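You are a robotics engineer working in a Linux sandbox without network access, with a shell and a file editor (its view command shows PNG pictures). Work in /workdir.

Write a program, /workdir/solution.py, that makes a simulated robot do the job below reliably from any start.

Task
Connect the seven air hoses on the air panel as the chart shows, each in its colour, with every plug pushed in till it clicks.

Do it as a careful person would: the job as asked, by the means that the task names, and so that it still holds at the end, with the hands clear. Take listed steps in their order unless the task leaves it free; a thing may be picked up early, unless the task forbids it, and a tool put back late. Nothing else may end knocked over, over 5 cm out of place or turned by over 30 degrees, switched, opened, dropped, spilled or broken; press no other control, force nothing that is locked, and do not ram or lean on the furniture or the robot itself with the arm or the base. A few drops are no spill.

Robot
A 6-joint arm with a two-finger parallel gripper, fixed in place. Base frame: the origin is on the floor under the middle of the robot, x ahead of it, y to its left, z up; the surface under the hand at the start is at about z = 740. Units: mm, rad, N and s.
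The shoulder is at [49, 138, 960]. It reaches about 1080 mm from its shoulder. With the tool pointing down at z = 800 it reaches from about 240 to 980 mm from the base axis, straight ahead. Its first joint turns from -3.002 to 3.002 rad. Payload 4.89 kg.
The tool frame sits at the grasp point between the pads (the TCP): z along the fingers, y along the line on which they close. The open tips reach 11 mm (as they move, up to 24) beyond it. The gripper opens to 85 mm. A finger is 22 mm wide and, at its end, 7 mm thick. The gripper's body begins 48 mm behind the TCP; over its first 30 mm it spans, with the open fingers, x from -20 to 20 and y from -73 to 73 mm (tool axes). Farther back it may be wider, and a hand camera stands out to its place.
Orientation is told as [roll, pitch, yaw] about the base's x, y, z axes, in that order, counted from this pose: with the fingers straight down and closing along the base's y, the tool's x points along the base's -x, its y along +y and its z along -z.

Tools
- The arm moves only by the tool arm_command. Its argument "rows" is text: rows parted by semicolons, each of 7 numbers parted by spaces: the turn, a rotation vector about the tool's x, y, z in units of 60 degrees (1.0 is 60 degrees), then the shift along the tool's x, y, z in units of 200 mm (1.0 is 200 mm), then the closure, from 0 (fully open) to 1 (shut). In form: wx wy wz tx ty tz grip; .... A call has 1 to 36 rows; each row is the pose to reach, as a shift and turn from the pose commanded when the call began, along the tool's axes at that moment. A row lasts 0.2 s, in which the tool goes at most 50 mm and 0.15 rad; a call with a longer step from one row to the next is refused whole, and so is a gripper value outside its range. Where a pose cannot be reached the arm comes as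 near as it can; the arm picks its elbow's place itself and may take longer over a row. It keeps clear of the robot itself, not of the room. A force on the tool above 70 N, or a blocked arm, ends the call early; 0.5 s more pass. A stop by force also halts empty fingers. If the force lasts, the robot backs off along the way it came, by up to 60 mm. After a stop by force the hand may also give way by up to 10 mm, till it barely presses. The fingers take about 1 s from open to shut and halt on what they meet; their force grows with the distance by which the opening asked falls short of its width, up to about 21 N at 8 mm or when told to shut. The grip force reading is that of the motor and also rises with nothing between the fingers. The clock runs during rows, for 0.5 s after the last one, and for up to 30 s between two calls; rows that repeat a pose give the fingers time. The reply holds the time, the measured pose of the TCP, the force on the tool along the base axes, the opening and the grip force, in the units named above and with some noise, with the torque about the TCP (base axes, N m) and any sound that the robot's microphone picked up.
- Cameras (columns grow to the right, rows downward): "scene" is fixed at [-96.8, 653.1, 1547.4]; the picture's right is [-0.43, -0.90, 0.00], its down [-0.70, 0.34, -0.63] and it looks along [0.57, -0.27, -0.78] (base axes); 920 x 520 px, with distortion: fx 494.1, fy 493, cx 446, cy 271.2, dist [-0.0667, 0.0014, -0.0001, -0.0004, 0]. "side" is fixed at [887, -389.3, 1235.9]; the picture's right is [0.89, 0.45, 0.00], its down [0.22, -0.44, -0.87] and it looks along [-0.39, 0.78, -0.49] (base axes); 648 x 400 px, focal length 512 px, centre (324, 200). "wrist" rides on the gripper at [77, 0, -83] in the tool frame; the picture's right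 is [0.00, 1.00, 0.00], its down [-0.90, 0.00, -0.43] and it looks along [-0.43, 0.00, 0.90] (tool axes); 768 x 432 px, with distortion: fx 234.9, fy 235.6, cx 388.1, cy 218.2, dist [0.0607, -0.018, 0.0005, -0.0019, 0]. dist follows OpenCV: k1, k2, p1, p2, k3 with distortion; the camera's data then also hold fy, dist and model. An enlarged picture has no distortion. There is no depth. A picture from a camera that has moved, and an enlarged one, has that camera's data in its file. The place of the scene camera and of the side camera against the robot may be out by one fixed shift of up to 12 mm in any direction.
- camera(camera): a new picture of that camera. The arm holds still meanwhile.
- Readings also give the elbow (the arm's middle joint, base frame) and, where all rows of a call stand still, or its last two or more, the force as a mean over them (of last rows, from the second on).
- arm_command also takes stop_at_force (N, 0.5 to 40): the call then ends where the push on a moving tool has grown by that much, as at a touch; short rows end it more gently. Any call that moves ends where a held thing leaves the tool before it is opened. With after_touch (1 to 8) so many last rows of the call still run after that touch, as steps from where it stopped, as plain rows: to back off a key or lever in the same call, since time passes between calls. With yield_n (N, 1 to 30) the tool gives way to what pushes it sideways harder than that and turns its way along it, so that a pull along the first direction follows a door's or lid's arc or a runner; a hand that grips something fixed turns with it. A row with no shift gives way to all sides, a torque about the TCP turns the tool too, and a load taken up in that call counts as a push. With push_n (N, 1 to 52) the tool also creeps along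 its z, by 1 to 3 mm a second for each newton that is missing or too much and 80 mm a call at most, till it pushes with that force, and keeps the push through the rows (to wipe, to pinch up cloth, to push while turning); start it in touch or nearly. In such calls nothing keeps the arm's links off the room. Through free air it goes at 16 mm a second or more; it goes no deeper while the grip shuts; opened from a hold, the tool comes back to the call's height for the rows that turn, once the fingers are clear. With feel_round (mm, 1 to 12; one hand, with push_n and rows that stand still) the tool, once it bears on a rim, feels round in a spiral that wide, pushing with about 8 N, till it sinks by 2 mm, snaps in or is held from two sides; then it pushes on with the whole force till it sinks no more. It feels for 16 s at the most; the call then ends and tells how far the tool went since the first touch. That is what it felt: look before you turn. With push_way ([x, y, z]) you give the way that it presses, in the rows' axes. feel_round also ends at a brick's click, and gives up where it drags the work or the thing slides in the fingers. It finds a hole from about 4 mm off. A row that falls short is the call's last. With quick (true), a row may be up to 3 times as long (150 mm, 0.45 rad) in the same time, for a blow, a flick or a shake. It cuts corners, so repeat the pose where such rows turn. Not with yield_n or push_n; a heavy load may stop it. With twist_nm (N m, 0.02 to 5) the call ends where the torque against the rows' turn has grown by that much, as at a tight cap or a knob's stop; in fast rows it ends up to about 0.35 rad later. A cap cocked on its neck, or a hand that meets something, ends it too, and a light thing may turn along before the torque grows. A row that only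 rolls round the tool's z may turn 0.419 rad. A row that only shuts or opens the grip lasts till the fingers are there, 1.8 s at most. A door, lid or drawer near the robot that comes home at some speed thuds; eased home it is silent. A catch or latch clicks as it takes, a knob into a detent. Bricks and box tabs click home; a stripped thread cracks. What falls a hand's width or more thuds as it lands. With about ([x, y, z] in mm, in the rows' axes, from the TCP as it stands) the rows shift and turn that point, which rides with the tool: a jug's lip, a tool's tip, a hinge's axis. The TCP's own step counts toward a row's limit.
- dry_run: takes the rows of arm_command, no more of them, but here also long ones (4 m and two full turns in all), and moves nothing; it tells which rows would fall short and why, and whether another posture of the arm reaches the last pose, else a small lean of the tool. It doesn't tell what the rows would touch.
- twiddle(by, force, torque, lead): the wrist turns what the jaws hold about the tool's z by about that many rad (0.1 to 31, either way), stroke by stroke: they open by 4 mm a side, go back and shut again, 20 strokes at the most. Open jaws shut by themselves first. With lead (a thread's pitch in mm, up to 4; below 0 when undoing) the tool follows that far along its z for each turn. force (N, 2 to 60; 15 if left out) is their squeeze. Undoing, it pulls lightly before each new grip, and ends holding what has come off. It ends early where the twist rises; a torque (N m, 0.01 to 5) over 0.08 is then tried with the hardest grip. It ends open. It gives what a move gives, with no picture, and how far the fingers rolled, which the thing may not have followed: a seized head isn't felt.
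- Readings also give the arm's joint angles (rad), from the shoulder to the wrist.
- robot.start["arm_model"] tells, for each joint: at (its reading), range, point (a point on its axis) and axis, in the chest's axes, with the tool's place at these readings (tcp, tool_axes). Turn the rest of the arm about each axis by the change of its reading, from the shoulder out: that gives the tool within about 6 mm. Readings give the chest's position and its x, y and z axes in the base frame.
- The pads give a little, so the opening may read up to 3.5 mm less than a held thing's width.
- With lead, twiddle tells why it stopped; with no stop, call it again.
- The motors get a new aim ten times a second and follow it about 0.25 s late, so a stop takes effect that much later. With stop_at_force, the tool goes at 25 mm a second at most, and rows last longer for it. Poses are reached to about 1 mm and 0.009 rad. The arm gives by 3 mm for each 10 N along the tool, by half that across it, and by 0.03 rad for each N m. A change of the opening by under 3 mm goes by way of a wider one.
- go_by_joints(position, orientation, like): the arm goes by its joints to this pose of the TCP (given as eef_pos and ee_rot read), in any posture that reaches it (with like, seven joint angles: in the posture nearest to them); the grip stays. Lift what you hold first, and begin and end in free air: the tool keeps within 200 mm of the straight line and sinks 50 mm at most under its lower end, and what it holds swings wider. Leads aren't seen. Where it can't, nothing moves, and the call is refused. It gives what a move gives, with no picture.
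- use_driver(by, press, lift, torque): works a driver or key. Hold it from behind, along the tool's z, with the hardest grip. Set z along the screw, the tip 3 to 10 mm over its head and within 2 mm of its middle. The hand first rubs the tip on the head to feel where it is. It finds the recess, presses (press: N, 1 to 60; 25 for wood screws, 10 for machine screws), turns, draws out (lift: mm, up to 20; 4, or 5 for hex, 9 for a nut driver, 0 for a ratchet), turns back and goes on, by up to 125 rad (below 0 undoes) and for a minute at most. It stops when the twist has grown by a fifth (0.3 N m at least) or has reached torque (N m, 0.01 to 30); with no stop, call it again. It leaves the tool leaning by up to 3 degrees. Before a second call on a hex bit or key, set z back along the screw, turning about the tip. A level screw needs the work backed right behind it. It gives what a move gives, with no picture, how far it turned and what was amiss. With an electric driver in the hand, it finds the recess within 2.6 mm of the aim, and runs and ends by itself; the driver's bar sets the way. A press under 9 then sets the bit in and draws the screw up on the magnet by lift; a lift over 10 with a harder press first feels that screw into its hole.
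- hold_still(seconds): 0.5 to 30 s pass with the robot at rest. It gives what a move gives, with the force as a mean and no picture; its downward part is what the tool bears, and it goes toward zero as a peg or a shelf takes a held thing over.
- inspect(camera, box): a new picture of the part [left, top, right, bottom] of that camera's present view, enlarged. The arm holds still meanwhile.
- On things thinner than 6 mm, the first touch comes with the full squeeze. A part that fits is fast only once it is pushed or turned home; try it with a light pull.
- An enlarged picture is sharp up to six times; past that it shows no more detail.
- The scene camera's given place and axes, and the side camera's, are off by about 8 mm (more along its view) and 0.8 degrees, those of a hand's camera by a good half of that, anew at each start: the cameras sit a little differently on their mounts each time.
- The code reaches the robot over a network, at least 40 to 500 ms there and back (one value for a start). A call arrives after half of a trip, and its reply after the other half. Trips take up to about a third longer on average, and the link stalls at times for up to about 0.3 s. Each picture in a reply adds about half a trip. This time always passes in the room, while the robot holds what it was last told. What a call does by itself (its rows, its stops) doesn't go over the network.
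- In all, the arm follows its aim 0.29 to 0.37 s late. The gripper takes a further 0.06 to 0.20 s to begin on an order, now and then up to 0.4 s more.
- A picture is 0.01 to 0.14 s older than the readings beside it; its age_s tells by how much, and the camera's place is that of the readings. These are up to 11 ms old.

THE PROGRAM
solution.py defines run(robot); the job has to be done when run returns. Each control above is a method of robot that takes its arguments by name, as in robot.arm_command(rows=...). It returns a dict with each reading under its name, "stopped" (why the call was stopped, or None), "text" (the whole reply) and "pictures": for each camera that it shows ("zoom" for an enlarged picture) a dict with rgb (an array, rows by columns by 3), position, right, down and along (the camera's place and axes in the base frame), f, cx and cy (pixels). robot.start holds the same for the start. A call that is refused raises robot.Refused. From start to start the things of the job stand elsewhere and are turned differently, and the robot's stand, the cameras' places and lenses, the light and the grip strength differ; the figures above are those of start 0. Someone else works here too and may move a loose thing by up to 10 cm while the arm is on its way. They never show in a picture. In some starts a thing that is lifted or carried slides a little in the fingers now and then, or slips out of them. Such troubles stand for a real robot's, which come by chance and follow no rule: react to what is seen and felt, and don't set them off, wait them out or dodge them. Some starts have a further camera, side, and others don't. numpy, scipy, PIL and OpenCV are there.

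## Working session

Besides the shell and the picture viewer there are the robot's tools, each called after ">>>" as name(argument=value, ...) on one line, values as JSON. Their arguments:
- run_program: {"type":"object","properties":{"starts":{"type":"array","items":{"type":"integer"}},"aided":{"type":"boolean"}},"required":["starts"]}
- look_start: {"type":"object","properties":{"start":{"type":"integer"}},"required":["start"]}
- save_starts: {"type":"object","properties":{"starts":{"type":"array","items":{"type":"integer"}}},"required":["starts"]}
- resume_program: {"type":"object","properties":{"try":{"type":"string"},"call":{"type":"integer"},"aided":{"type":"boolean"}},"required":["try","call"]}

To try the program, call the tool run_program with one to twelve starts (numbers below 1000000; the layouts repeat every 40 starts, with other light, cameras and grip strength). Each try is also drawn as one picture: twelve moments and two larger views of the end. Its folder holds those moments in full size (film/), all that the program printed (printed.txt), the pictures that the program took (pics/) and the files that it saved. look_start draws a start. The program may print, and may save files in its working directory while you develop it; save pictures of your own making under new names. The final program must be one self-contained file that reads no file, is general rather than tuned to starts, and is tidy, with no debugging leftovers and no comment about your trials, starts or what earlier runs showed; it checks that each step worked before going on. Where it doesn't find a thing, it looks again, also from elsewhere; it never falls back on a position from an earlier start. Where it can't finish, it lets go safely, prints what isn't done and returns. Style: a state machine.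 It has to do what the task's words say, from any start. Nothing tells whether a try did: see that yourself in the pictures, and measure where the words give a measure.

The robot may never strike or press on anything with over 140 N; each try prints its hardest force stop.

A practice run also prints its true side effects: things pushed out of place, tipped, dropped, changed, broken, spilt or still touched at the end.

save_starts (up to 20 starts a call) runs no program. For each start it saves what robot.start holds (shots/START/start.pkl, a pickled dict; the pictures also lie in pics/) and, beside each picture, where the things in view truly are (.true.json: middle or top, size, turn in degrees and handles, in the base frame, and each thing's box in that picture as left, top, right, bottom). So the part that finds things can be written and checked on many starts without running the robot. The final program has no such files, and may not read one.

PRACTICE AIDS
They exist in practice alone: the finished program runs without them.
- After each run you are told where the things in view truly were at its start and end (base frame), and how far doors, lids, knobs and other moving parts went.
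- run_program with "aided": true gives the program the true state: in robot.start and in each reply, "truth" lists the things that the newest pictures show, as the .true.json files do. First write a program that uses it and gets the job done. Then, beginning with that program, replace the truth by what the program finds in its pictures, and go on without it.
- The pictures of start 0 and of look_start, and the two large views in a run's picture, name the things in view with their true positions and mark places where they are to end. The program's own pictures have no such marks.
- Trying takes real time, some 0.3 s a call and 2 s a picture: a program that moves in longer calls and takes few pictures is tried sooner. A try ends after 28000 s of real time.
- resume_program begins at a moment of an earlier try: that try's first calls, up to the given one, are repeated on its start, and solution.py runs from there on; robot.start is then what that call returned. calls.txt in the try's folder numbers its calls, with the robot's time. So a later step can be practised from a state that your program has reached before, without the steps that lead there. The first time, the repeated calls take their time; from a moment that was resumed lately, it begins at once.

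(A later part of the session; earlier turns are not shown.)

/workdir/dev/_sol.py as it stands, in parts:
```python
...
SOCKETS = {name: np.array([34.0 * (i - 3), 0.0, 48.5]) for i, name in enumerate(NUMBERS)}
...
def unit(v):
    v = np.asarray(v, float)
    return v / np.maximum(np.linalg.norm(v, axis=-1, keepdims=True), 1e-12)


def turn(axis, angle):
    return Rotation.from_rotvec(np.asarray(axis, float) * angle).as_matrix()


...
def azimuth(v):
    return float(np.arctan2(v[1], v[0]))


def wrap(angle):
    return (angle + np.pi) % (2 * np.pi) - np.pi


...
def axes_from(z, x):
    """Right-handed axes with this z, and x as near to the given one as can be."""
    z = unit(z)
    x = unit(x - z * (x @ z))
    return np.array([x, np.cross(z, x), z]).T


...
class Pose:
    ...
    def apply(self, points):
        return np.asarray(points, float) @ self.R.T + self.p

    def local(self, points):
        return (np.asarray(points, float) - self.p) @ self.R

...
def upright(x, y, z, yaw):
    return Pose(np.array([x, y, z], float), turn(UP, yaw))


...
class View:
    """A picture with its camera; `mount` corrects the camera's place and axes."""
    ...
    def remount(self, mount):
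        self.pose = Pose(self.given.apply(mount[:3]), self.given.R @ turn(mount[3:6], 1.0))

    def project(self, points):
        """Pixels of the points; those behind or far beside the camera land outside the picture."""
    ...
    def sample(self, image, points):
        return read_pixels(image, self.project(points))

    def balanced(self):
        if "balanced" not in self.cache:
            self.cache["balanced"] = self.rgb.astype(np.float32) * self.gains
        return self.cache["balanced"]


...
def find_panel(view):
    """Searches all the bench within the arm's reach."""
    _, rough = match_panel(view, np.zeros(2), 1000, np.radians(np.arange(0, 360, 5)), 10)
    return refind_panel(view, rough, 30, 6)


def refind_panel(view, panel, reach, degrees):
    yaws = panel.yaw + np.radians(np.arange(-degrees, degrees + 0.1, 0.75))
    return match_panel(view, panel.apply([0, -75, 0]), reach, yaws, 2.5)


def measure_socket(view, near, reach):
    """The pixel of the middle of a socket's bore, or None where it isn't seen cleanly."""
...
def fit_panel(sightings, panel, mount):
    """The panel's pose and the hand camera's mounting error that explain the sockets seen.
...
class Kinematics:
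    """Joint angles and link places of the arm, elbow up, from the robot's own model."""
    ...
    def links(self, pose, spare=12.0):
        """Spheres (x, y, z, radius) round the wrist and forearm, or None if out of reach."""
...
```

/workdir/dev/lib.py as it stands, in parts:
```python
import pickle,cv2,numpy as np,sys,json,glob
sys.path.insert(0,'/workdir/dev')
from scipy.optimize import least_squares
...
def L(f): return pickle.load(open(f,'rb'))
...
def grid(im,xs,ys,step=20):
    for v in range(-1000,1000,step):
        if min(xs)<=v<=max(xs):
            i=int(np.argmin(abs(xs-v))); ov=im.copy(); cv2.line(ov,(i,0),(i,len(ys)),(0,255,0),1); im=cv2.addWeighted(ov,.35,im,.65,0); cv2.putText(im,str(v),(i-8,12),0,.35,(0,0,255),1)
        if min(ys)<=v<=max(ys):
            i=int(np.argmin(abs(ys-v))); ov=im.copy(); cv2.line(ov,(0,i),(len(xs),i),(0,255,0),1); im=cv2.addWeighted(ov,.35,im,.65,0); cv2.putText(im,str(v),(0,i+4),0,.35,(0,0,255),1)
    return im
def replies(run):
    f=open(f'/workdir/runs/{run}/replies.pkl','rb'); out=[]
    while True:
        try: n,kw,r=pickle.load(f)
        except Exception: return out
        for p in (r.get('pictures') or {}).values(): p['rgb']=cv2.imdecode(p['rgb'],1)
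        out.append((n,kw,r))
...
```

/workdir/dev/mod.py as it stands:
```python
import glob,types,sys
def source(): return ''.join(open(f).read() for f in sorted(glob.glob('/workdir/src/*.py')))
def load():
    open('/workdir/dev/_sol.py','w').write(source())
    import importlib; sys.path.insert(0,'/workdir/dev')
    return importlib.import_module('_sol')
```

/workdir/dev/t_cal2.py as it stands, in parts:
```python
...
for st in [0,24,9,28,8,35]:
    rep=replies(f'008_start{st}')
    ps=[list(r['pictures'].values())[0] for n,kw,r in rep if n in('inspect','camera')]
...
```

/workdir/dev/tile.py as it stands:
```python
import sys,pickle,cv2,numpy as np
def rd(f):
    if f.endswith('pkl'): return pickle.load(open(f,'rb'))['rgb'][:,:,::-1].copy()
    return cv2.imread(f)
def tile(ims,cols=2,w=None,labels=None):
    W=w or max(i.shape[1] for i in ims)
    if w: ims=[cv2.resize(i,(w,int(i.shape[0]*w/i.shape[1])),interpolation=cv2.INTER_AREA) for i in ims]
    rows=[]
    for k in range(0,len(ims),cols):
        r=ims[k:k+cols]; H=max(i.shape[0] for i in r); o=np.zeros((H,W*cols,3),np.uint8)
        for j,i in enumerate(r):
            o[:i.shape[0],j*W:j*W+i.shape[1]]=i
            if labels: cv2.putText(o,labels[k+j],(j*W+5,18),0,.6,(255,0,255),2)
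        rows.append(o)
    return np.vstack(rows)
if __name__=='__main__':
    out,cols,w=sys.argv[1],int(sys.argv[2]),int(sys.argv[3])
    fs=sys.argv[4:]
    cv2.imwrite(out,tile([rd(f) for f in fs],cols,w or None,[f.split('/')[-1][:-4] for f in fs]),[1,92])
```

View /workdir/view/a.png

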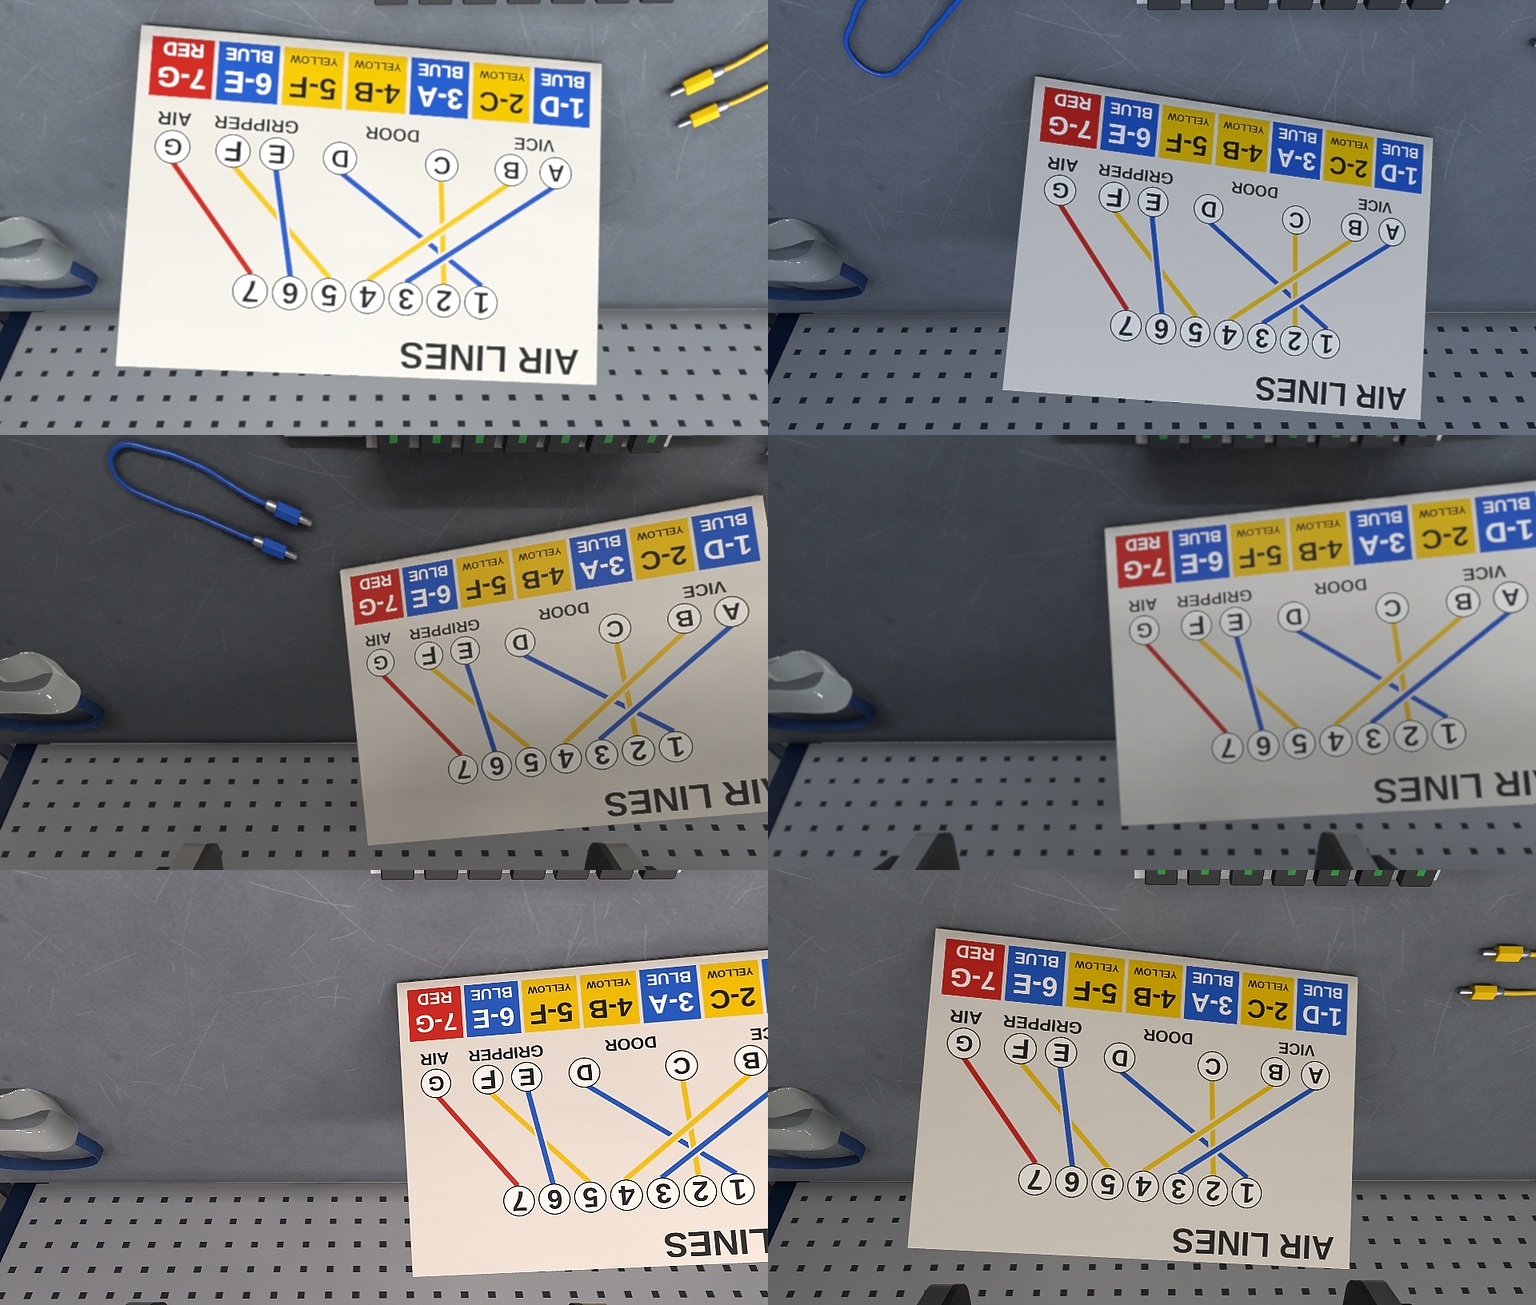

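View /workdir/view/b.png

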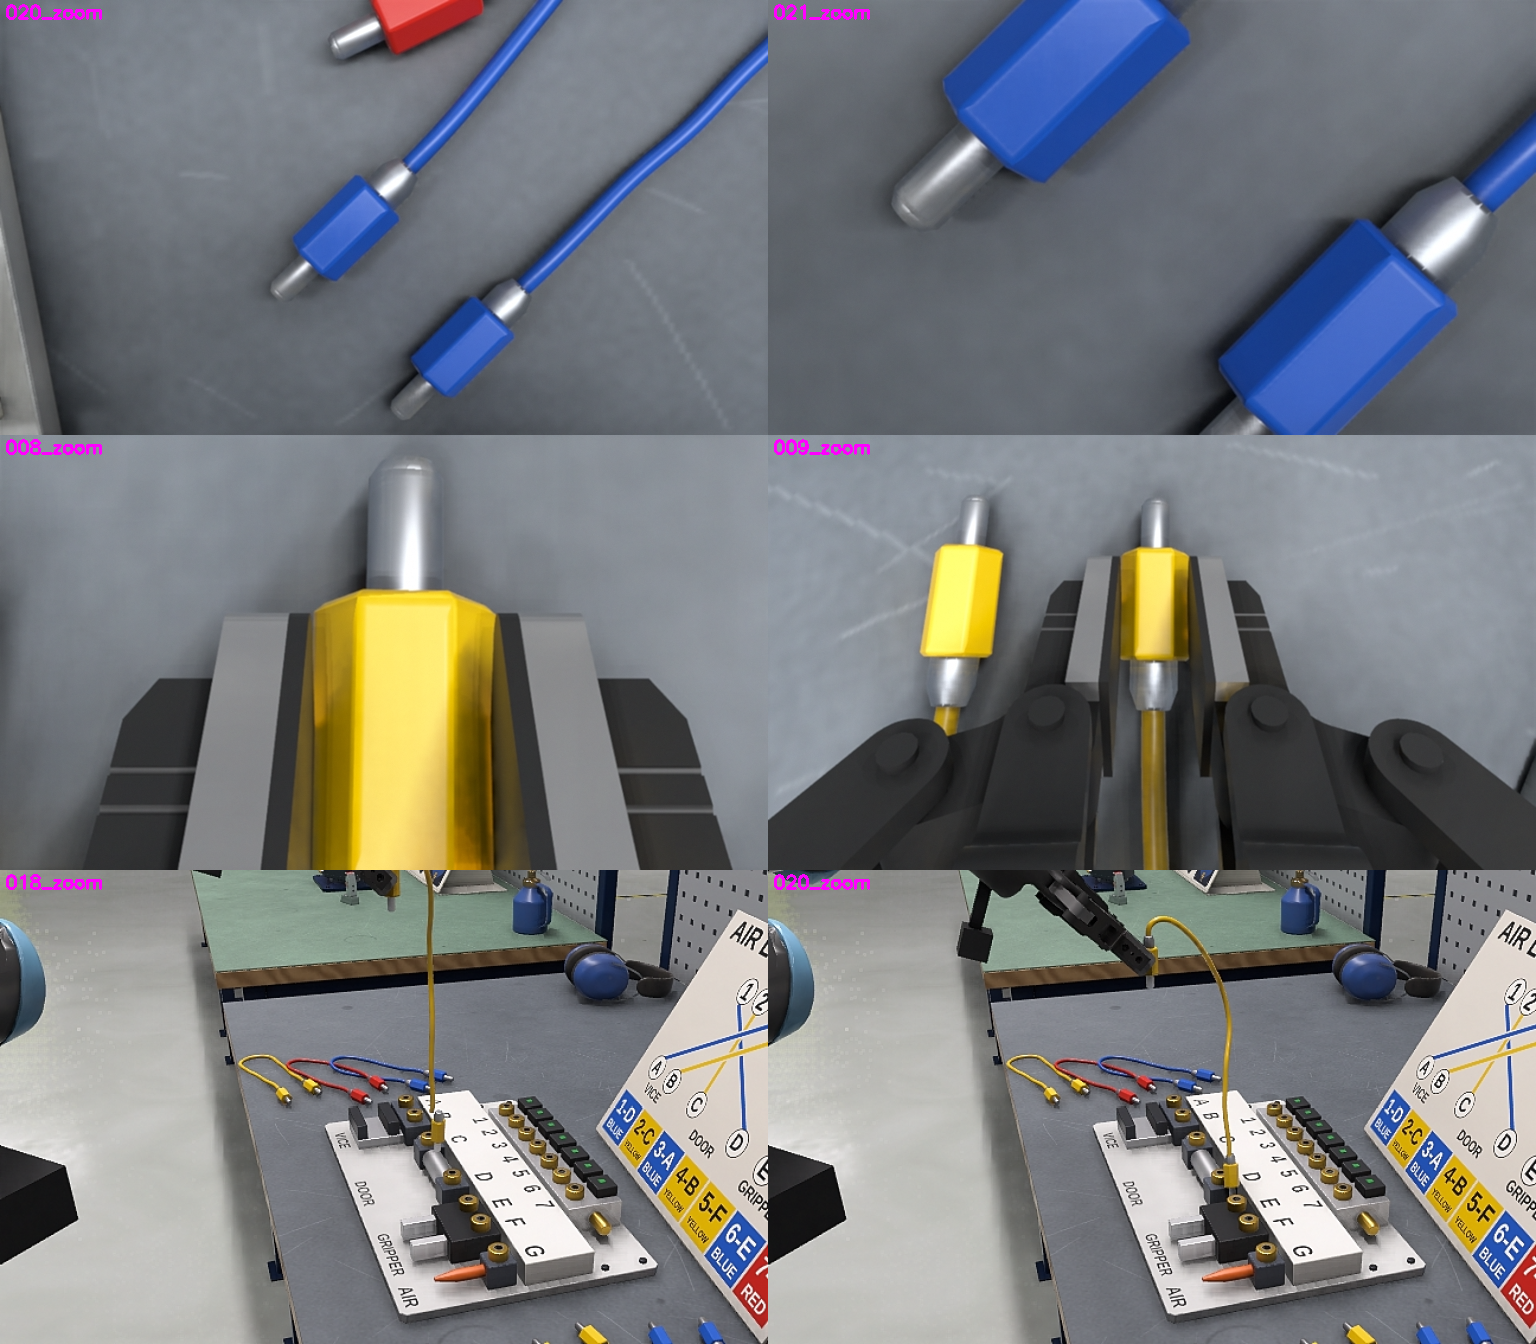

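```bash
cd /workdir && cat > dev/calib.py <<'EOF'
import sys; sys.path.insert(0,'/workdir/dev')
from lib import *
import mod,time
S=mod.load()
def calibrated(st):
    rep=replies(f'008_start{st}')
    ps=[list(r['pictures'].values())[0] for n,kw,r in rep if n in('inspect','camera')]
    sc,panel=S.find_panel(S.View(rep[0][2]['pictures']['scene']))
    views=[S.View(p) for p in ps]
    sc,panel=S.refind_panel(views[0],panel,60,6)
    mount=np.zeros(6); sight=[]
    for k,v in enumerate(views[1:7]):
        v.remount(mount)
        new=[(v,n,S.measure_socket(v,panel.apply(s),9 if k<3 else 5)) for n,s in S.SOCKETS.items()]
        sight+=[x for x in new if x[2] is not None]
        panel,mount,err=S.fit_panel(sight,panel,mount)
    return ps,panel.p,panel.yaw,mount,rep[0][2]
def get():
    out={}
    for st,(ps,p,yaw,mount,start) in L('/workdir/dev/cal.pkl').items():
        panel=S.upright(*p,yaw)
        white=np.median(S.View(ps[1],mount).sample(ps[1]['rgb'],panel.apply(S.grid(np.arange(-180,180,5),np.arange(-58,-42,3),35))).reshape(-1,3),0)
        g=(white.mean()/white).astype(np.float32)
        out[st]=([S.View(q,mount,g) for q in ps],panel,start)
    return out
if __name__=='__main__':
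    pickle.dump({st:calibrated(st) for st in [0,24,9,28,8,35]},open('dev/cal.pkl','wb'))
EOF
python3 dev/calib.py; cat > /tmp/a.py <<'EOF'
import sys; sys.path.insert(0,'/workdir/dev')
from calib import *
D=get()
C={0:[(601,64),(142,25),(116,365),(596,384)],9:[(1433-768,137),(1036-768,76),(1002-768,389),(1420-768,418)],35:[(1357-768,976-870),(936-768,928-870),(908-768,1247-870),(1349-768,1269-870)]}
ims=[]
for st,c in C.items():
    V,panel,_=D[st]; v=V[-2]; print(v.gains)
    def frame(x): return S.Pose(np.r_[x[:2],740],S.turn(S.UP,x[2])@S.turn([1,0,0],np.pi/2-x[3]))
    def f(x):
        w,h=x[4:6]; return (v.project(frame(x).apply([[-w/2,0,0],[w/2,0,0],[w/2,h,0],[-w/2,h,0]]))-np.array(c)).ravel()
    r=least_squares(f,np.r_[panel.apply([100,100,0])[:2],panel.yaw,.5,420,300]); x=r.x
    print(st,panel.local(np.r_[x[:2],740]),np.degrees([x[2]-panel.yaw,x[3]]),x[4:],r.fun)
    xs=np.arange(-230,230,.6); ys=np.arange(320,-10,-.6)
    im=v.sample(v.rgb,frame(x).apply(S.grid(xs,ys,0)))[:,:,::-1].copy(); ims.append(grid(im,xs,ys))
    # bench and back wall
for st in (0,28):
    V,panel,start=D[st]; v=S.View(start['pictures']['scene'])
    xs=np.arange(-920,920,2.4); ys=np.arange(720,-600,-2.4)
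    ims.append(grid(v.sample(v.rgb,panel.apply(S.grid(xs,ys,0)))[:,:,::-1].copy(),xs,ys,100))
ims=[cv2.resize(i,(767,550)) for i in ims]
cv2.imwrite('view/a.png',np.vstack([np.hstack(ims[:2]),np.hstack(ims[3:5])]))
EOF
python3 /tmp/a.py
```

```text
[1.   0.99 1.01]
0 [112.97 100.04  -1.28] [-5.23 29.86] [423.67 302.4 ] [ 0.09 -0.16  0.07  0.16 -0.07 -0.2  -0.09  0.2 ]
[1.05 1.   0.95]
9 [ 14.18 162.22  -1.48] [-9.74 30.03] [424.88 302.84] [-0.27  0.4  -0.95 -0.46  0.98 -0.12  0.19  0.25]
[0.96 1.   1.04]
35 [103.56 130.88  -0.63] [-6.73 29.82] [422.44 302.58] [ 0.09  0.13  0.15 -0.1  -0.16  0.41 -0.08 -0.46]
```

View /workdir/view/a.png

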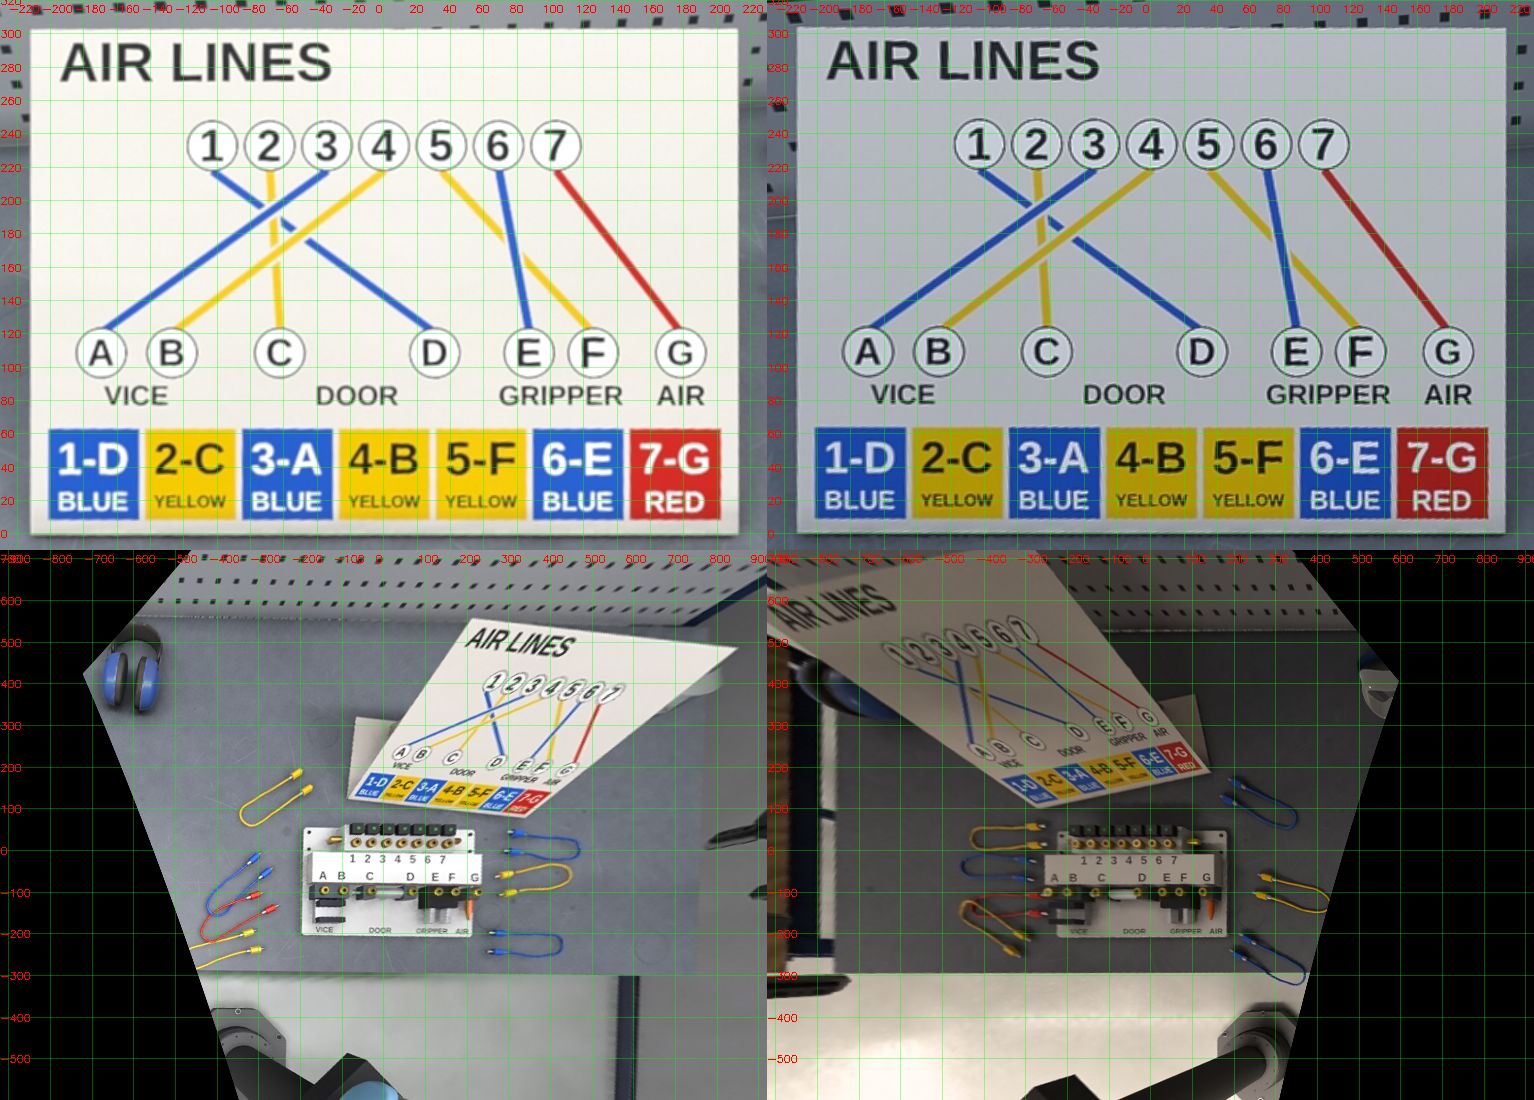

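```bash
cd /workdir && cat > /tmp/a.py <<'EOF'
import sys; sys.path.insert(0,'/workdir/dev')
from calib import *
P=L('dev/panels.pkl'); print(type(P),list(P.items())[0] if isinstance(P,dict) else P[0])
for st in (0,24):
    for f in glob.glob(f'shots/{st}/pics/*.true.json'):
        print(f,[(t['name'][:12],t['centre'][:2]) for t in json.load(open(f))['things']])
EOF
python3 /tmp/a.py; cat dev/t_panel.py
```

```text
<class 'dict'> ((0, 'scene'), (0.7552999258041382, array([559.4 , 411.63, 740.  ]), -0.8115781021773636))
shots/0/pics/000_wrist.true.json [('blue air hos', [221.0, 602.0]), ('blue hose pl', [314.0, 576.0]), ('blue hose pl', [319.0, 619.0]), ('yellow air h', [780.0, 110.0]), ('yellow hose ', [689.0, 144.0]), ('yellow hose ', [713.0, 182.0]), ('blue air hos', [657.0, 7.0]), ('blue hose pl', [576.0, 63.0]), ('blue hose pl', [608.0, 93.0]), ('yellow air h', [96.0, 529.0]), ('yellow hose ', [173.0, 463.0]), ('yellow hose ', [188.0, 504.0]), ('yellow air h', [425.0, 688.0]), ('yellow hose ', [515.0, 648.0]), ('yellow hose ', [524.0, 691.0]), ('blue air hos', [841.0, 145.0])]
shots/0/pics/000_side.true.json [('blue air hos', [221.0, 602.0]), ('blue hose pl', [314.0, 576.0]), ('blue hose pl', [319.0, 619.0]), ('yellow air h', [780.0, 110.0]), ('yellow hose ', [689.0, 144.0]), ('yellow hose ', [713.0, 182.0]), ('blue air hos', [657.0, 7.0]), ('blue hose pl', [576.0, 63.0]), ('blue hose pl', [608.0, 93.0]), ('yellow air h', [96.0, 529.0]), ('yellow hose ', [173.0, 463.0]), ('yellow hose ', [188.0, 504.0]), ('yellow air h', [425.0, 688.0]), ('yellow hose ', [515.0, 648.0]), ('yellow hose ', [524.0, 691.0]), ('blue air hos', [841.0, 145.0])]
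shots/0/pics/000_scene.true.json [('blue air hos', [221.0, 602.0]), ('blue hose pl', [314.0, 576.0]), ('blue hose pl', [319.0, 619.0]), ('yellow air h', [780.0, 110.0]), ('yellow hose ', [689.0, 144.0]), ('yellow hose ', [713.0, 182.0]), ('blue air hos', [657.0, 7.0]), ('blue hose pl', [576.0, 63.0]), ('blue hose pl', [608.0, 93.0]), ('yellow air h', [96.0, 529.0]), ('yellow hose ', [173.0, 463.0]), ('yellow hose ', [188.0, 504.0]), ('yellow air h', [425.0, 688.0]), ('yellow hose ', [515.0, 648.0]), ('yellow hose ', [524.0, 691.0]), ('blue air hos', [841.0, 145.0])]
shots/24/pics/000_wrist.true.json [('blue air hos', [532.0, 675.0]), ('blue hose pl', [585.0, 593.0]), ('blue hose pl', [616.0, 624.0]), ('yellow air h', [1012.0, 116.0]), ('yellow hose ', [937.0, 178.0]), ('yellow hose ', [971.0, 204.0]), ('blue air hos', [934.0, 30.0]), ('blue hose pl', [849.0, 78.0]), ('blue hose pl', [879.0, 110.0]), ('yellow air h', [403.0, 548.0]), ('yellow hose ', [463.0, 470.0]), ('yellow hose ', [491.0, 504.0]), ('yellow air h', [577.0, 785.0]), ('yellow hose ', [616.0, 695.0]), ('yellow hose ', [651.0, 721.0]), ('blue air hos', [1047.0, 158.0])]
shots/24/pics/000_side.true.json [('blue air hos', [532.0, 675.0]), ('blue hose pl', [585.0, 593.0]), ('blue hose pl', [616.0, 624.0]), ('yellow air h', [1012.0, 116.0]), ('yellow hose ', [937.0, 178.0]), ('yellow hose ', [971.0, 204.0]), ('blue air hos', [934.0, 30.0]), ('blue hose pl', [849.0, 78.0]), ('blue hose pl', [879.0, 110.0]), ('yellow air h', [403.0, 548.0]), ('yellow hose ', [463.0, 470.0]), ('yellow hose ', [491.0, 504.0]), ('yellow air h', [577.0, 785.0]), ('yellow hose ', [616.0, 695.0]), ('yellow hose ', [651.0, 721.0]), ('blue air hos', [1047.0, 158.0])]
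shots/24/pics/000_scene.true.json [('blue air hos', [532.0, 675.0]), ('blue hose pl', [585.0, 593.0]), ('blue hose pl', [616.0, 624.0]), ('yellow air h', [1012.0, 116.0]), ('yellow hose ', [937.0, 178.0]), ('yellow hose ', [971.0, 204.0]), ('blue air hos', [934.0, 30.0]), ('blue hose pl', [849.0, 78.0]), ('blue hose pl', [879.0, 110.0]), ('yellow air h', [403.0, 548.0]), ('yellow hose ', [463.0, 470.0]), ('yellow hose ', [491.0, 504.0]), ('yellow air h', [577.0, 785.0]), ('yellow hose ', [616.0, 695.0]), ('yellow hose ', [651.0, 721.0]), ('blue air hos', [1047.0, 158.0])]
from lib import *
import mod,time; S=mod.load()
out={}
for i in range(40):
    s=L(f'shots/{i}/start.pkl'); line=f'{i}'
    for c in ('scene','side','wrist'):
        t=time.time(); v=S.View(s['pictures'][c]); sc,p=S.find_panel(v); out[i,c]=(sc,p.p,p.yaw)
        line+=f' | {sc:.2f} {p.p[0]:.0f} {p.p[1]:.0f} {np.degrees(S.wrap(p.yaw)):.1f}'
    print(line,'%.1f'%(time.time()-t))
pickle.dump(out,open('dev/panels.pkl','wb'))
```

```bash
cd /workdir && cat > /tmp/a.py <<'EOF'
import sys; sys.path.insert(0,'/workdir/dev')
from calib import *
P=L('dev/panels.pkl')
out={}
for st in range(40):
    start=L(f'shots/{st}/start.pkl'); K=S.Kinematics(start)
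    panel=S.upright(*P[st,'wrist'][1],np.radians(-45))
    T=json.load(open(f'shots/{st}/pics/000_scene.true.json'))['things']
    line=f'{st:2d} '; out[st]=[]
    for t in T:
        if 'air hose' not in t['name']: continue
        c=np.array(t['corners']); 
        # ends are the two corners nearest the panel centre line
        l=panel.local(c); order=np.argsort(abs(l[:,0])); ends=c[order[:2]]; d=S.unit(ends.mean(0)-c[order[2:]].mean(0)); d[2]=0
        for e in ends: out[st].append((t['name'].split()[0],np.r_[(e+22*d)[:2],747],d))
        if l[0,0]<0: continue
        for e in ends:
            p=e+22*d; p[2]=747
            ok=[]
            for tilt in range(-45,50,5):
                z=-S.UP*np.cos(np.radians(tilt))+d*np.sin(np.radians(tilt))
                if any(K.links(S.Pose(p-z*k,S.axes_from(z,s*d))) is not None and K.links(S.Pose(p-z*k+S.UP*20,S.axes_from(z,s*d))) is not None for s in (1,) for k in (60,)) and K.links(S.Pose(p-z*22,S.axes_from(z,d))) is not None: ok.append(tilt)
            q=panel.local(p)
            line+=f'({q[0]:.0f},{q[1]:.0f} {np.degrees(S.wrap(S.azimuth(d)-panel.yaw-np.pi)):.0f}:{max(ok) if ok else None}) '
    print(line,panel.local([0,0,740])[:2].round())
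pickle.dump(out,open('dev/plugs_true.pkl','wb'))
print(K.upper,K.fore,K.offset,K.link,K.tool,K.base,K.limits)
EOF
python3 /tmp/a.py
```

```text
 0 (282,-58 10:45) (292,-102 10:45) (270,-241 -1:45) (271,-197 -1:45) (301,-6 -5:45) (307,35 -5:45)  [ -94. -692.]
 1 (242,-66 7:30) (259,-117 7:35) (302,-208 -5:45) (322,-167 -5:40) (266,61 11:0) (273,17 11:10)  [-252. -736.]
 2 (301,-38 12:35) (311,-82 12:45) (324,-136 6:45) (327,-180 6:45) (283,70 6:20) (285,26 6:30)  [-139. -715.]
 3 (268,-66 23:30) (285,-107 23:35) (271,-190 13:45) (279,-234 13:45) (258,114 30:-5) (279,74 30:0)  [-151. -777.]
 4 (255,-126 -15:45) (266,-84 -15:45) (261,-185 7:45) (266,-229 7:45) (308,22 28:5) (328,-18 28:5)  [-243. -740.]
 5 (263,-82 -19:35) (272,-43 -19:15) (305,-149 15:20) (314,-190 15:25) (298,12 -12:-20) (308,55 -12:None)  [-241. -828.]
 6 (263,-116 -9:40) (270,-72 -9:20) (226,-244 -28:45) (247,-206 -28:45) (271,-34 1:0) (272,10 1:-15)  [-156. -885.]
 7 (268,-67 31:30) (291,-105 31:30) (298,-178 32:40) (321,-216 32:45) (257,21 -1:25) (259,65 -1:15)  [-194. -733.]
 8 (301,-113 -11:45) (310,-69 -11:45) (255,-241 -17:45) (268,-199 -17:45) (276,-9 -20:45) (292,33 -20:45)  [-147. -731.]
 9 (295,-125 -22:45) (312,-84 -22:35) (233,-222 -14:45) (246,-180 -14:45) (245,26 39:10) (272,-10 39:10)  [-303. -694.]
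10 (287,-73 15:5) (297,-116 15:10) (255,-246 -37:45) (283,-212 -37:45) (246,35 17:-10) (258,-6 17:0)  [-300. -789.]
11 (280,-46 20:10) (304,-88 20:15) (275,-199 -26:45) (295,-160 -26:45) (276,33 -36:20) (317,61 -36:None)  [-246. -784.]
12 (288,-49 9:30) (296,-92 9:35) (290,-175 1:45) (291,-131 1:45) (252,76 -38:45) (280,109 -38:45)  [-197. -738.]
13 (280,-93 -5:45) (285,-50 -5:45) (285,-234 -7:45) (292,-190 -7:45) (254,14 -4:40) (259,58 -4:25)  [ -98. -782.]
14 (289,-133 -7:45) (295,-89 -7:45) (248,-197 1:45) (248,-241 1:45) (251,67 12:5) (259,23 12:15)  [-145. -793.]
15 (285,-100 -17:35) (299,-59 -17:20) (257,-220 -20:45) (273,-179 -20:45) (245,-6 -9:20) (253,37 -9:5)  [-301. -736.]
16 (272,-114 -22:45) (292,-70 -22:45) (279,-170 28:45) (305,-208 28:45) (233,64 6:35) (236,20 6:45)  [-155. -685.]
17 (279,-64 25:10) (298,-104 25:15) (288,-198 6:40) (290,-242 6:45) (270,-14 -15:15) (282,29 -15:-15)  [-198. -826.]
18 (290,-64 3:20) (292,-108 3:30) (231,-202 32:45) (253,-240 32:45) (281,9 -19:20) (296,50 -19:None)  [-154. -830.]
19 (266,-93 -14:30) (277,-50 -14:10) (269,-238 -1:45) (272,-195 -1:35) (271,8 1:-10) (272,51 1:-30)  [-247. -830.]
20 (282,-96 -14:45) (293,-54 -14:35) (259,-221 -11:45) (269,-179 -11:45) (295,39 1:5) (295,-5 1:15)  [-255. -733.]
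21 (291,-69 17:10) (305,-111 17:15) (270,-196 -3:45) (273,-152 -3:35) (261,-21 0:10) (263,23 0:-5)  [-256. -796.]
22 (280,-111 -13:40) (291,-68 -13:25) (262,-215 -9:45) (271,-171 -9:45) (268,50 9:-15) (274,6 9:0)  [-199. -832.]
23 (251,-89 -25:45) (270,-49 -25:45) (245,-170 4:45) (247,-214 4:45) (293,8 -4:-10) (297,51 -4:None)  [ -97. -883.]
24 (268,-107 -7:0) (273,-65 -7:-15) (274,-197 4:20) (275,-241 4:25) (263,-20 -25:None) (284,19 -25:None)  [-270. -895.]
25 (248,-73 7:40) (253,-118 7:45) (225,-239 -22:45) (242,-198 -22:45) (262,31 15:15) (272,-12 15:20)  [-202. -736.]
26 (301,-115 -5:45) (306,-72 -5:40) (235,-216 -2:45) (238,-172 -2:45) (255,-6 -7:40) (262,38 -7:30)  [-201. -720.]
27 (263,-110 -33:45) (287,-73 -33:45) (233,-240 -2:45) (236,-197 -2:45) (252,2 -23:45) (271,43 -23:45)  [-155. -740.]
28 (284,-104 -16:45) (296,-61 -16:45) (228,-244 -29:45) (251,-206 -29:45) (205,122 -26:40) (226,161 -26:None)  [-198. -736.]
29 (302,-59 2:10) (303,-103 2:25) (235,-233 -4:45) (241,-189 -4:45) (281,22 19:-10) (294,-21 19:0)  [-106. -888.]
30 (239,-39 5:25) (243,-83 5:35) (260,-205 3:45) (262,-249 3:45) (278,77 10:-15) (285,34 10:-5)  [-159. -825.]
31 (285,-95 -29:45) (307,-56 -29:45) (239,-216 -33:45) (263,-180 -33:45) (257,-4 -10:40) (266,39 -10:25)  [-147. -780.]
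32 (277,-72 22:0) (293,-115 22:5) (225,-246 -9:45) (232,-203 -9:40) (268,-14 -28:None) (291,28 -28:None)  [-306. -837.]
33 (256,-74 34:15) (306,-118 34:15) (277,-252 -4:45) (281,-209 -4:45) (304,-16 -19:10) (319,23 -19:-15)  [-247. -782.]
34 (268,-95 -21:45) (284,-54 -21:45) (303,-202 -8:45) (310,-158 -8:45) (274,76 5:25) (277,32 5:35)  [-100. -733.]
35 (285,-75 9:0) (292,-119 9:5) (295,-178 8:15) (300,-222 8:20) (283,-19 -4:-15) (288,26 -4:None)  [-300. -832.]
36 (276,-75 1:20) (276,-119 1:30) (245,-191 3:45) (246,-235 3:45) (273,58 15:-5) (283,16 15:0)  [-298. -736.]
37 (243,-88 8:40) (248,-131 8:45) (261,-188 27:45) (280,-227 27:45) (169,153 10:5) (176,110 10:15)  [-250. -688.]
38 (298,-68 7:45) (303,-113 7:45) (302,-163 15:45) (312,-206 15:45) (306,22 21:25) (321,-20 21:30)  [-143. -681.]
39 (305,-95 -28:45) (326,-57 -28:45) (308,-214 -21:45) (325,-173 -21:45) (283,-4 -1:35) (286,41 -1:20)  [ -92. -789.]
425.00394102938833 392.0095458191132 134.03412 99.98731950820245 242.00613 [ 60.1   0.1 959.9] [[-1.66  1.95]
 [ 0.03  2.86]
 [-1.15  4.76]
 [-3.05  3.05]]
```

```bash
cd /workdir && cat > src/d_plugs.py <<'EOF'


# ------------------------------------------------------------------ seeing plugs and hoses

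def colour_share(view, colour):
    """For each pixel, how much it is of this hose colour (0 to 1)."""
    if colour not in view.cache:
        r, g, b = np.moveaxis(cv2.GaussianBlur(view.balanced(), (0, 0), 0.7), -1, 0)
        purity = {"blue": (b - np.maximum(r, 1.6 * g - 0.75 * b)) / (b + 20),
                  "yellow": (np.minimum(r, 1.25 * g) - b - np.maximum(g - r, 0)) / (r + 20),
                  "red": (r - np.maximum(1.25 * g, b)) / (r + 20)}[colour]
        view.cache[colour] = np.clip((purity - 0.22) / 0.3, 0, 1).astype(np.float32)
    return view.cache[colour]
EOF
cat > /tmp/a.py <<'EOF'
import sys; sys.path.insert(0,'/workdir/dev')
from calib import *
D=get(); ims=[]
def show(v): return np.hstack([v.rgb[:432,:,::-1],(np.stack([S.colour_share(v,c) for c in ('blue','yellow','red')],-1)*255).astype(np.uint8)[:432]])
for st in (9,28): ims.append(show(D[st][0][-1]))
v0=D[0][0][0]
for f in ('runs/004_start0/p012.pkl',):
    p=L(f); ims.append(show(S.View(p,None,v0.gains)))
cv2.imwrite('view/a.png',np.vstack(ims))
for f in sorted(glob.glob('runs/00[457]_start0/p0*.pkl')):
    p=L(f); print(f,np.round(p['position']),np.round(p['along'],2),round(p['f']))
EOF
python3 /tmp/a.py
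```

```text
runs/004_start0/p000.pkl [ -97.  653. 1547.] [ 0.57 -0.27 -0.78] 1335
runs/004_start0/p001.pkl [ 500.  381. 1110.] [ 0. -0. -1.] 235
runs/004_start0/p002.pkl [ 500.  381. 1110.] [ 0. -0. -1.] 484
runs/004_start0/p003.pkl [ 500.  381. 1110.] [ 0.  0. -1.] 691
runs/004_start0/p004.pkl [ 500.  381. 1110.] [ 0.  0. -1.] 691
runs/004_start0/p005.pkl [ 400.  296. 1006.] [ 0.38  0.32 -0.87] 235
runs/004_start0/p006.pkl [ 400.  296. 1006.] [ 0.38  0.32 -0.87] 609
runs/004_start0/p007.pkl [548. 238. 993.] [-0.19  0.55 -0.82] 235
runs/004_start0/p008.pkl [548. 238. 993.] [-0.19  0.55 -0.82] 609
runs/004_start0/p009.pkl [369. 451. 992.] [ 0.51 -0.28 -0.82] 235
runs/004_start0/p010.pkl [369. 451. 992.] [ 0.51 -0.27 -0.82] 609
runs/004_start0/p011.pkl [297. 581. 914.] [ 0.13  0.11 -0.99] 235
runs/004_start0/p012.pkl [297. 581. 914.] [ 0.13  0.11 -0.99] 609
runs/004_start0/p013.pkl [297. 581. 914.] [ 0.13  0.11 -0.99] 1416
runs/005_start0/p000.pkl [481. 655. 904.] [ 0.33 -0.06 -0.94] 235
runs/005_start0/p001.pkl [481. 655. 904.] [ 0.33 -0.06 -0.94] 526
runs/005_start0/p002.pkl [494. 651. 881.] [ 0.33 -0.06 -0.94] 235
runs/005_start0/p003.pkl [494. 651. 881.] [ 0.33 -0.06 -0.94] 526
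runs/005_start0/p004.pkl [ -97.  653. 1547.] [ 0.57 -0.27 -0.78] 3189
runs/005_start0/p005.pkl [494. 651. 982.] [ 0.33 -0.06 -0.94] 235
runs/005_start0/p006.pkl [ -97.  653. 1547.] [ 0.57 -0.27 -0.78] 1630
runs/005_start0/p007.pkl [ 887. -389. 1236.] [-0.39  0.78 -0.49] 1577
runs/005_start0/p008.pkl [540. 559. 933.] [-0.93  0.17 -0.33] 235
runs/005_start0/p009.pkl [540. 559. 933.] [-0.93  0.17 -0.33] 526
runs/005_start0/p010.pkl [ -97.  653. 1547.] [ 0.57 -0.27 -0.78] 1068
runs/005_start0/p011.pkl [ 887. -389. 1236.] [-0.39  0.78 -0.49] 1129
runs/005_start0/p012.pkl [ 540.  558. 1063.] [-0.93  0.17 -0.33] 235
runs/005_start0/p013.pkl [ -97.  653. 1547.] [ 0.57 -0.27 -0.78] 780
runs/005_start0/p014.pkl [ 887. -389. 1236.] [-0.39  0.78 -0.49] 886
runs/007_start0/p000.pkl [495. 651. 880.] [ 0.33 -0.06 -0.94] 1416
runs/007_start0/p001.pkl [495. 651. 880.] [ 0.33 -0.06 -0.94] 526
runs/007_start0/p002.pkl [ 887. -389. 1236.] [-0.39  0.78 -0.49] 756
runs/007_start0/p003.pkl [ 887. -389. 1236.] [-0.39  0.78 -0.49] 756
runs/007_start0/p004.pkl [ 887. -389. 1236.] [-0.39  0.78 -0.49] 995
runs/007_start0/p005.pkl [ 887. -389. 1236.] [-0.39  0.78 -0.49] 995
runs/007_start0/p006.pkl [ -97.  653. 1547.] [ 0.57 -0.27 -0.78] 1443
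runs/007_start0/p007.pkl [341. 287. 851.] [ 0.66  0.67 -0.34] 437
runs/007_start0/p008.pkl [345. 285. 829.] [ 0.66  0.67 -0.34] 1416
runs/007_start0/p009.pkl [344. 287. 829.] [ 0.66  0.67 -0.33] 1416
runs/007_start0/p010.pkl [342. 286. 829.] [ 0.66  0.67 -0.34] 1416
runs/007_start0/p011.pkl [344. 292. 828.] [ 0.67  0.67 -0.33] 1416
runs/007_start0/p012.pkl [343. 290. 824.] [ 0.67  0.66 -0.34] 1416
runs/007_start0/p013.pkl [344. 289. 824.] [ 0.66  0.67 -0.34] 1416
runs/007_start0/p014.pkl [338. 288. 828.] [ 0.67  0.67 -0.33] 1416
runs/007_start0/p015.pkl [342. 287. 829.] [ 0.66  0.67 -0.34] 1416
runs/007_start0/p016.pkl [342. 288. 830.] [ 0.67  0.66 -0.34] 1416
runs/007_start0/p017.pkl [342. 289. 815.] [ 0.67  0.67 -0.33] 1416
runs/007_start0/p018.pkl [ 310.  258. 1034.] [ 0.66  0.66 -0.34] 235
runs/007_start0/p019.pkl [ 887. -389. 1236.] [-0.39  0.78 -0.49] 1185
runs/007_start0/p020.pkl [ -97.  653. 1547.] [ 0.57 -0.27 -0.78] 1727
```

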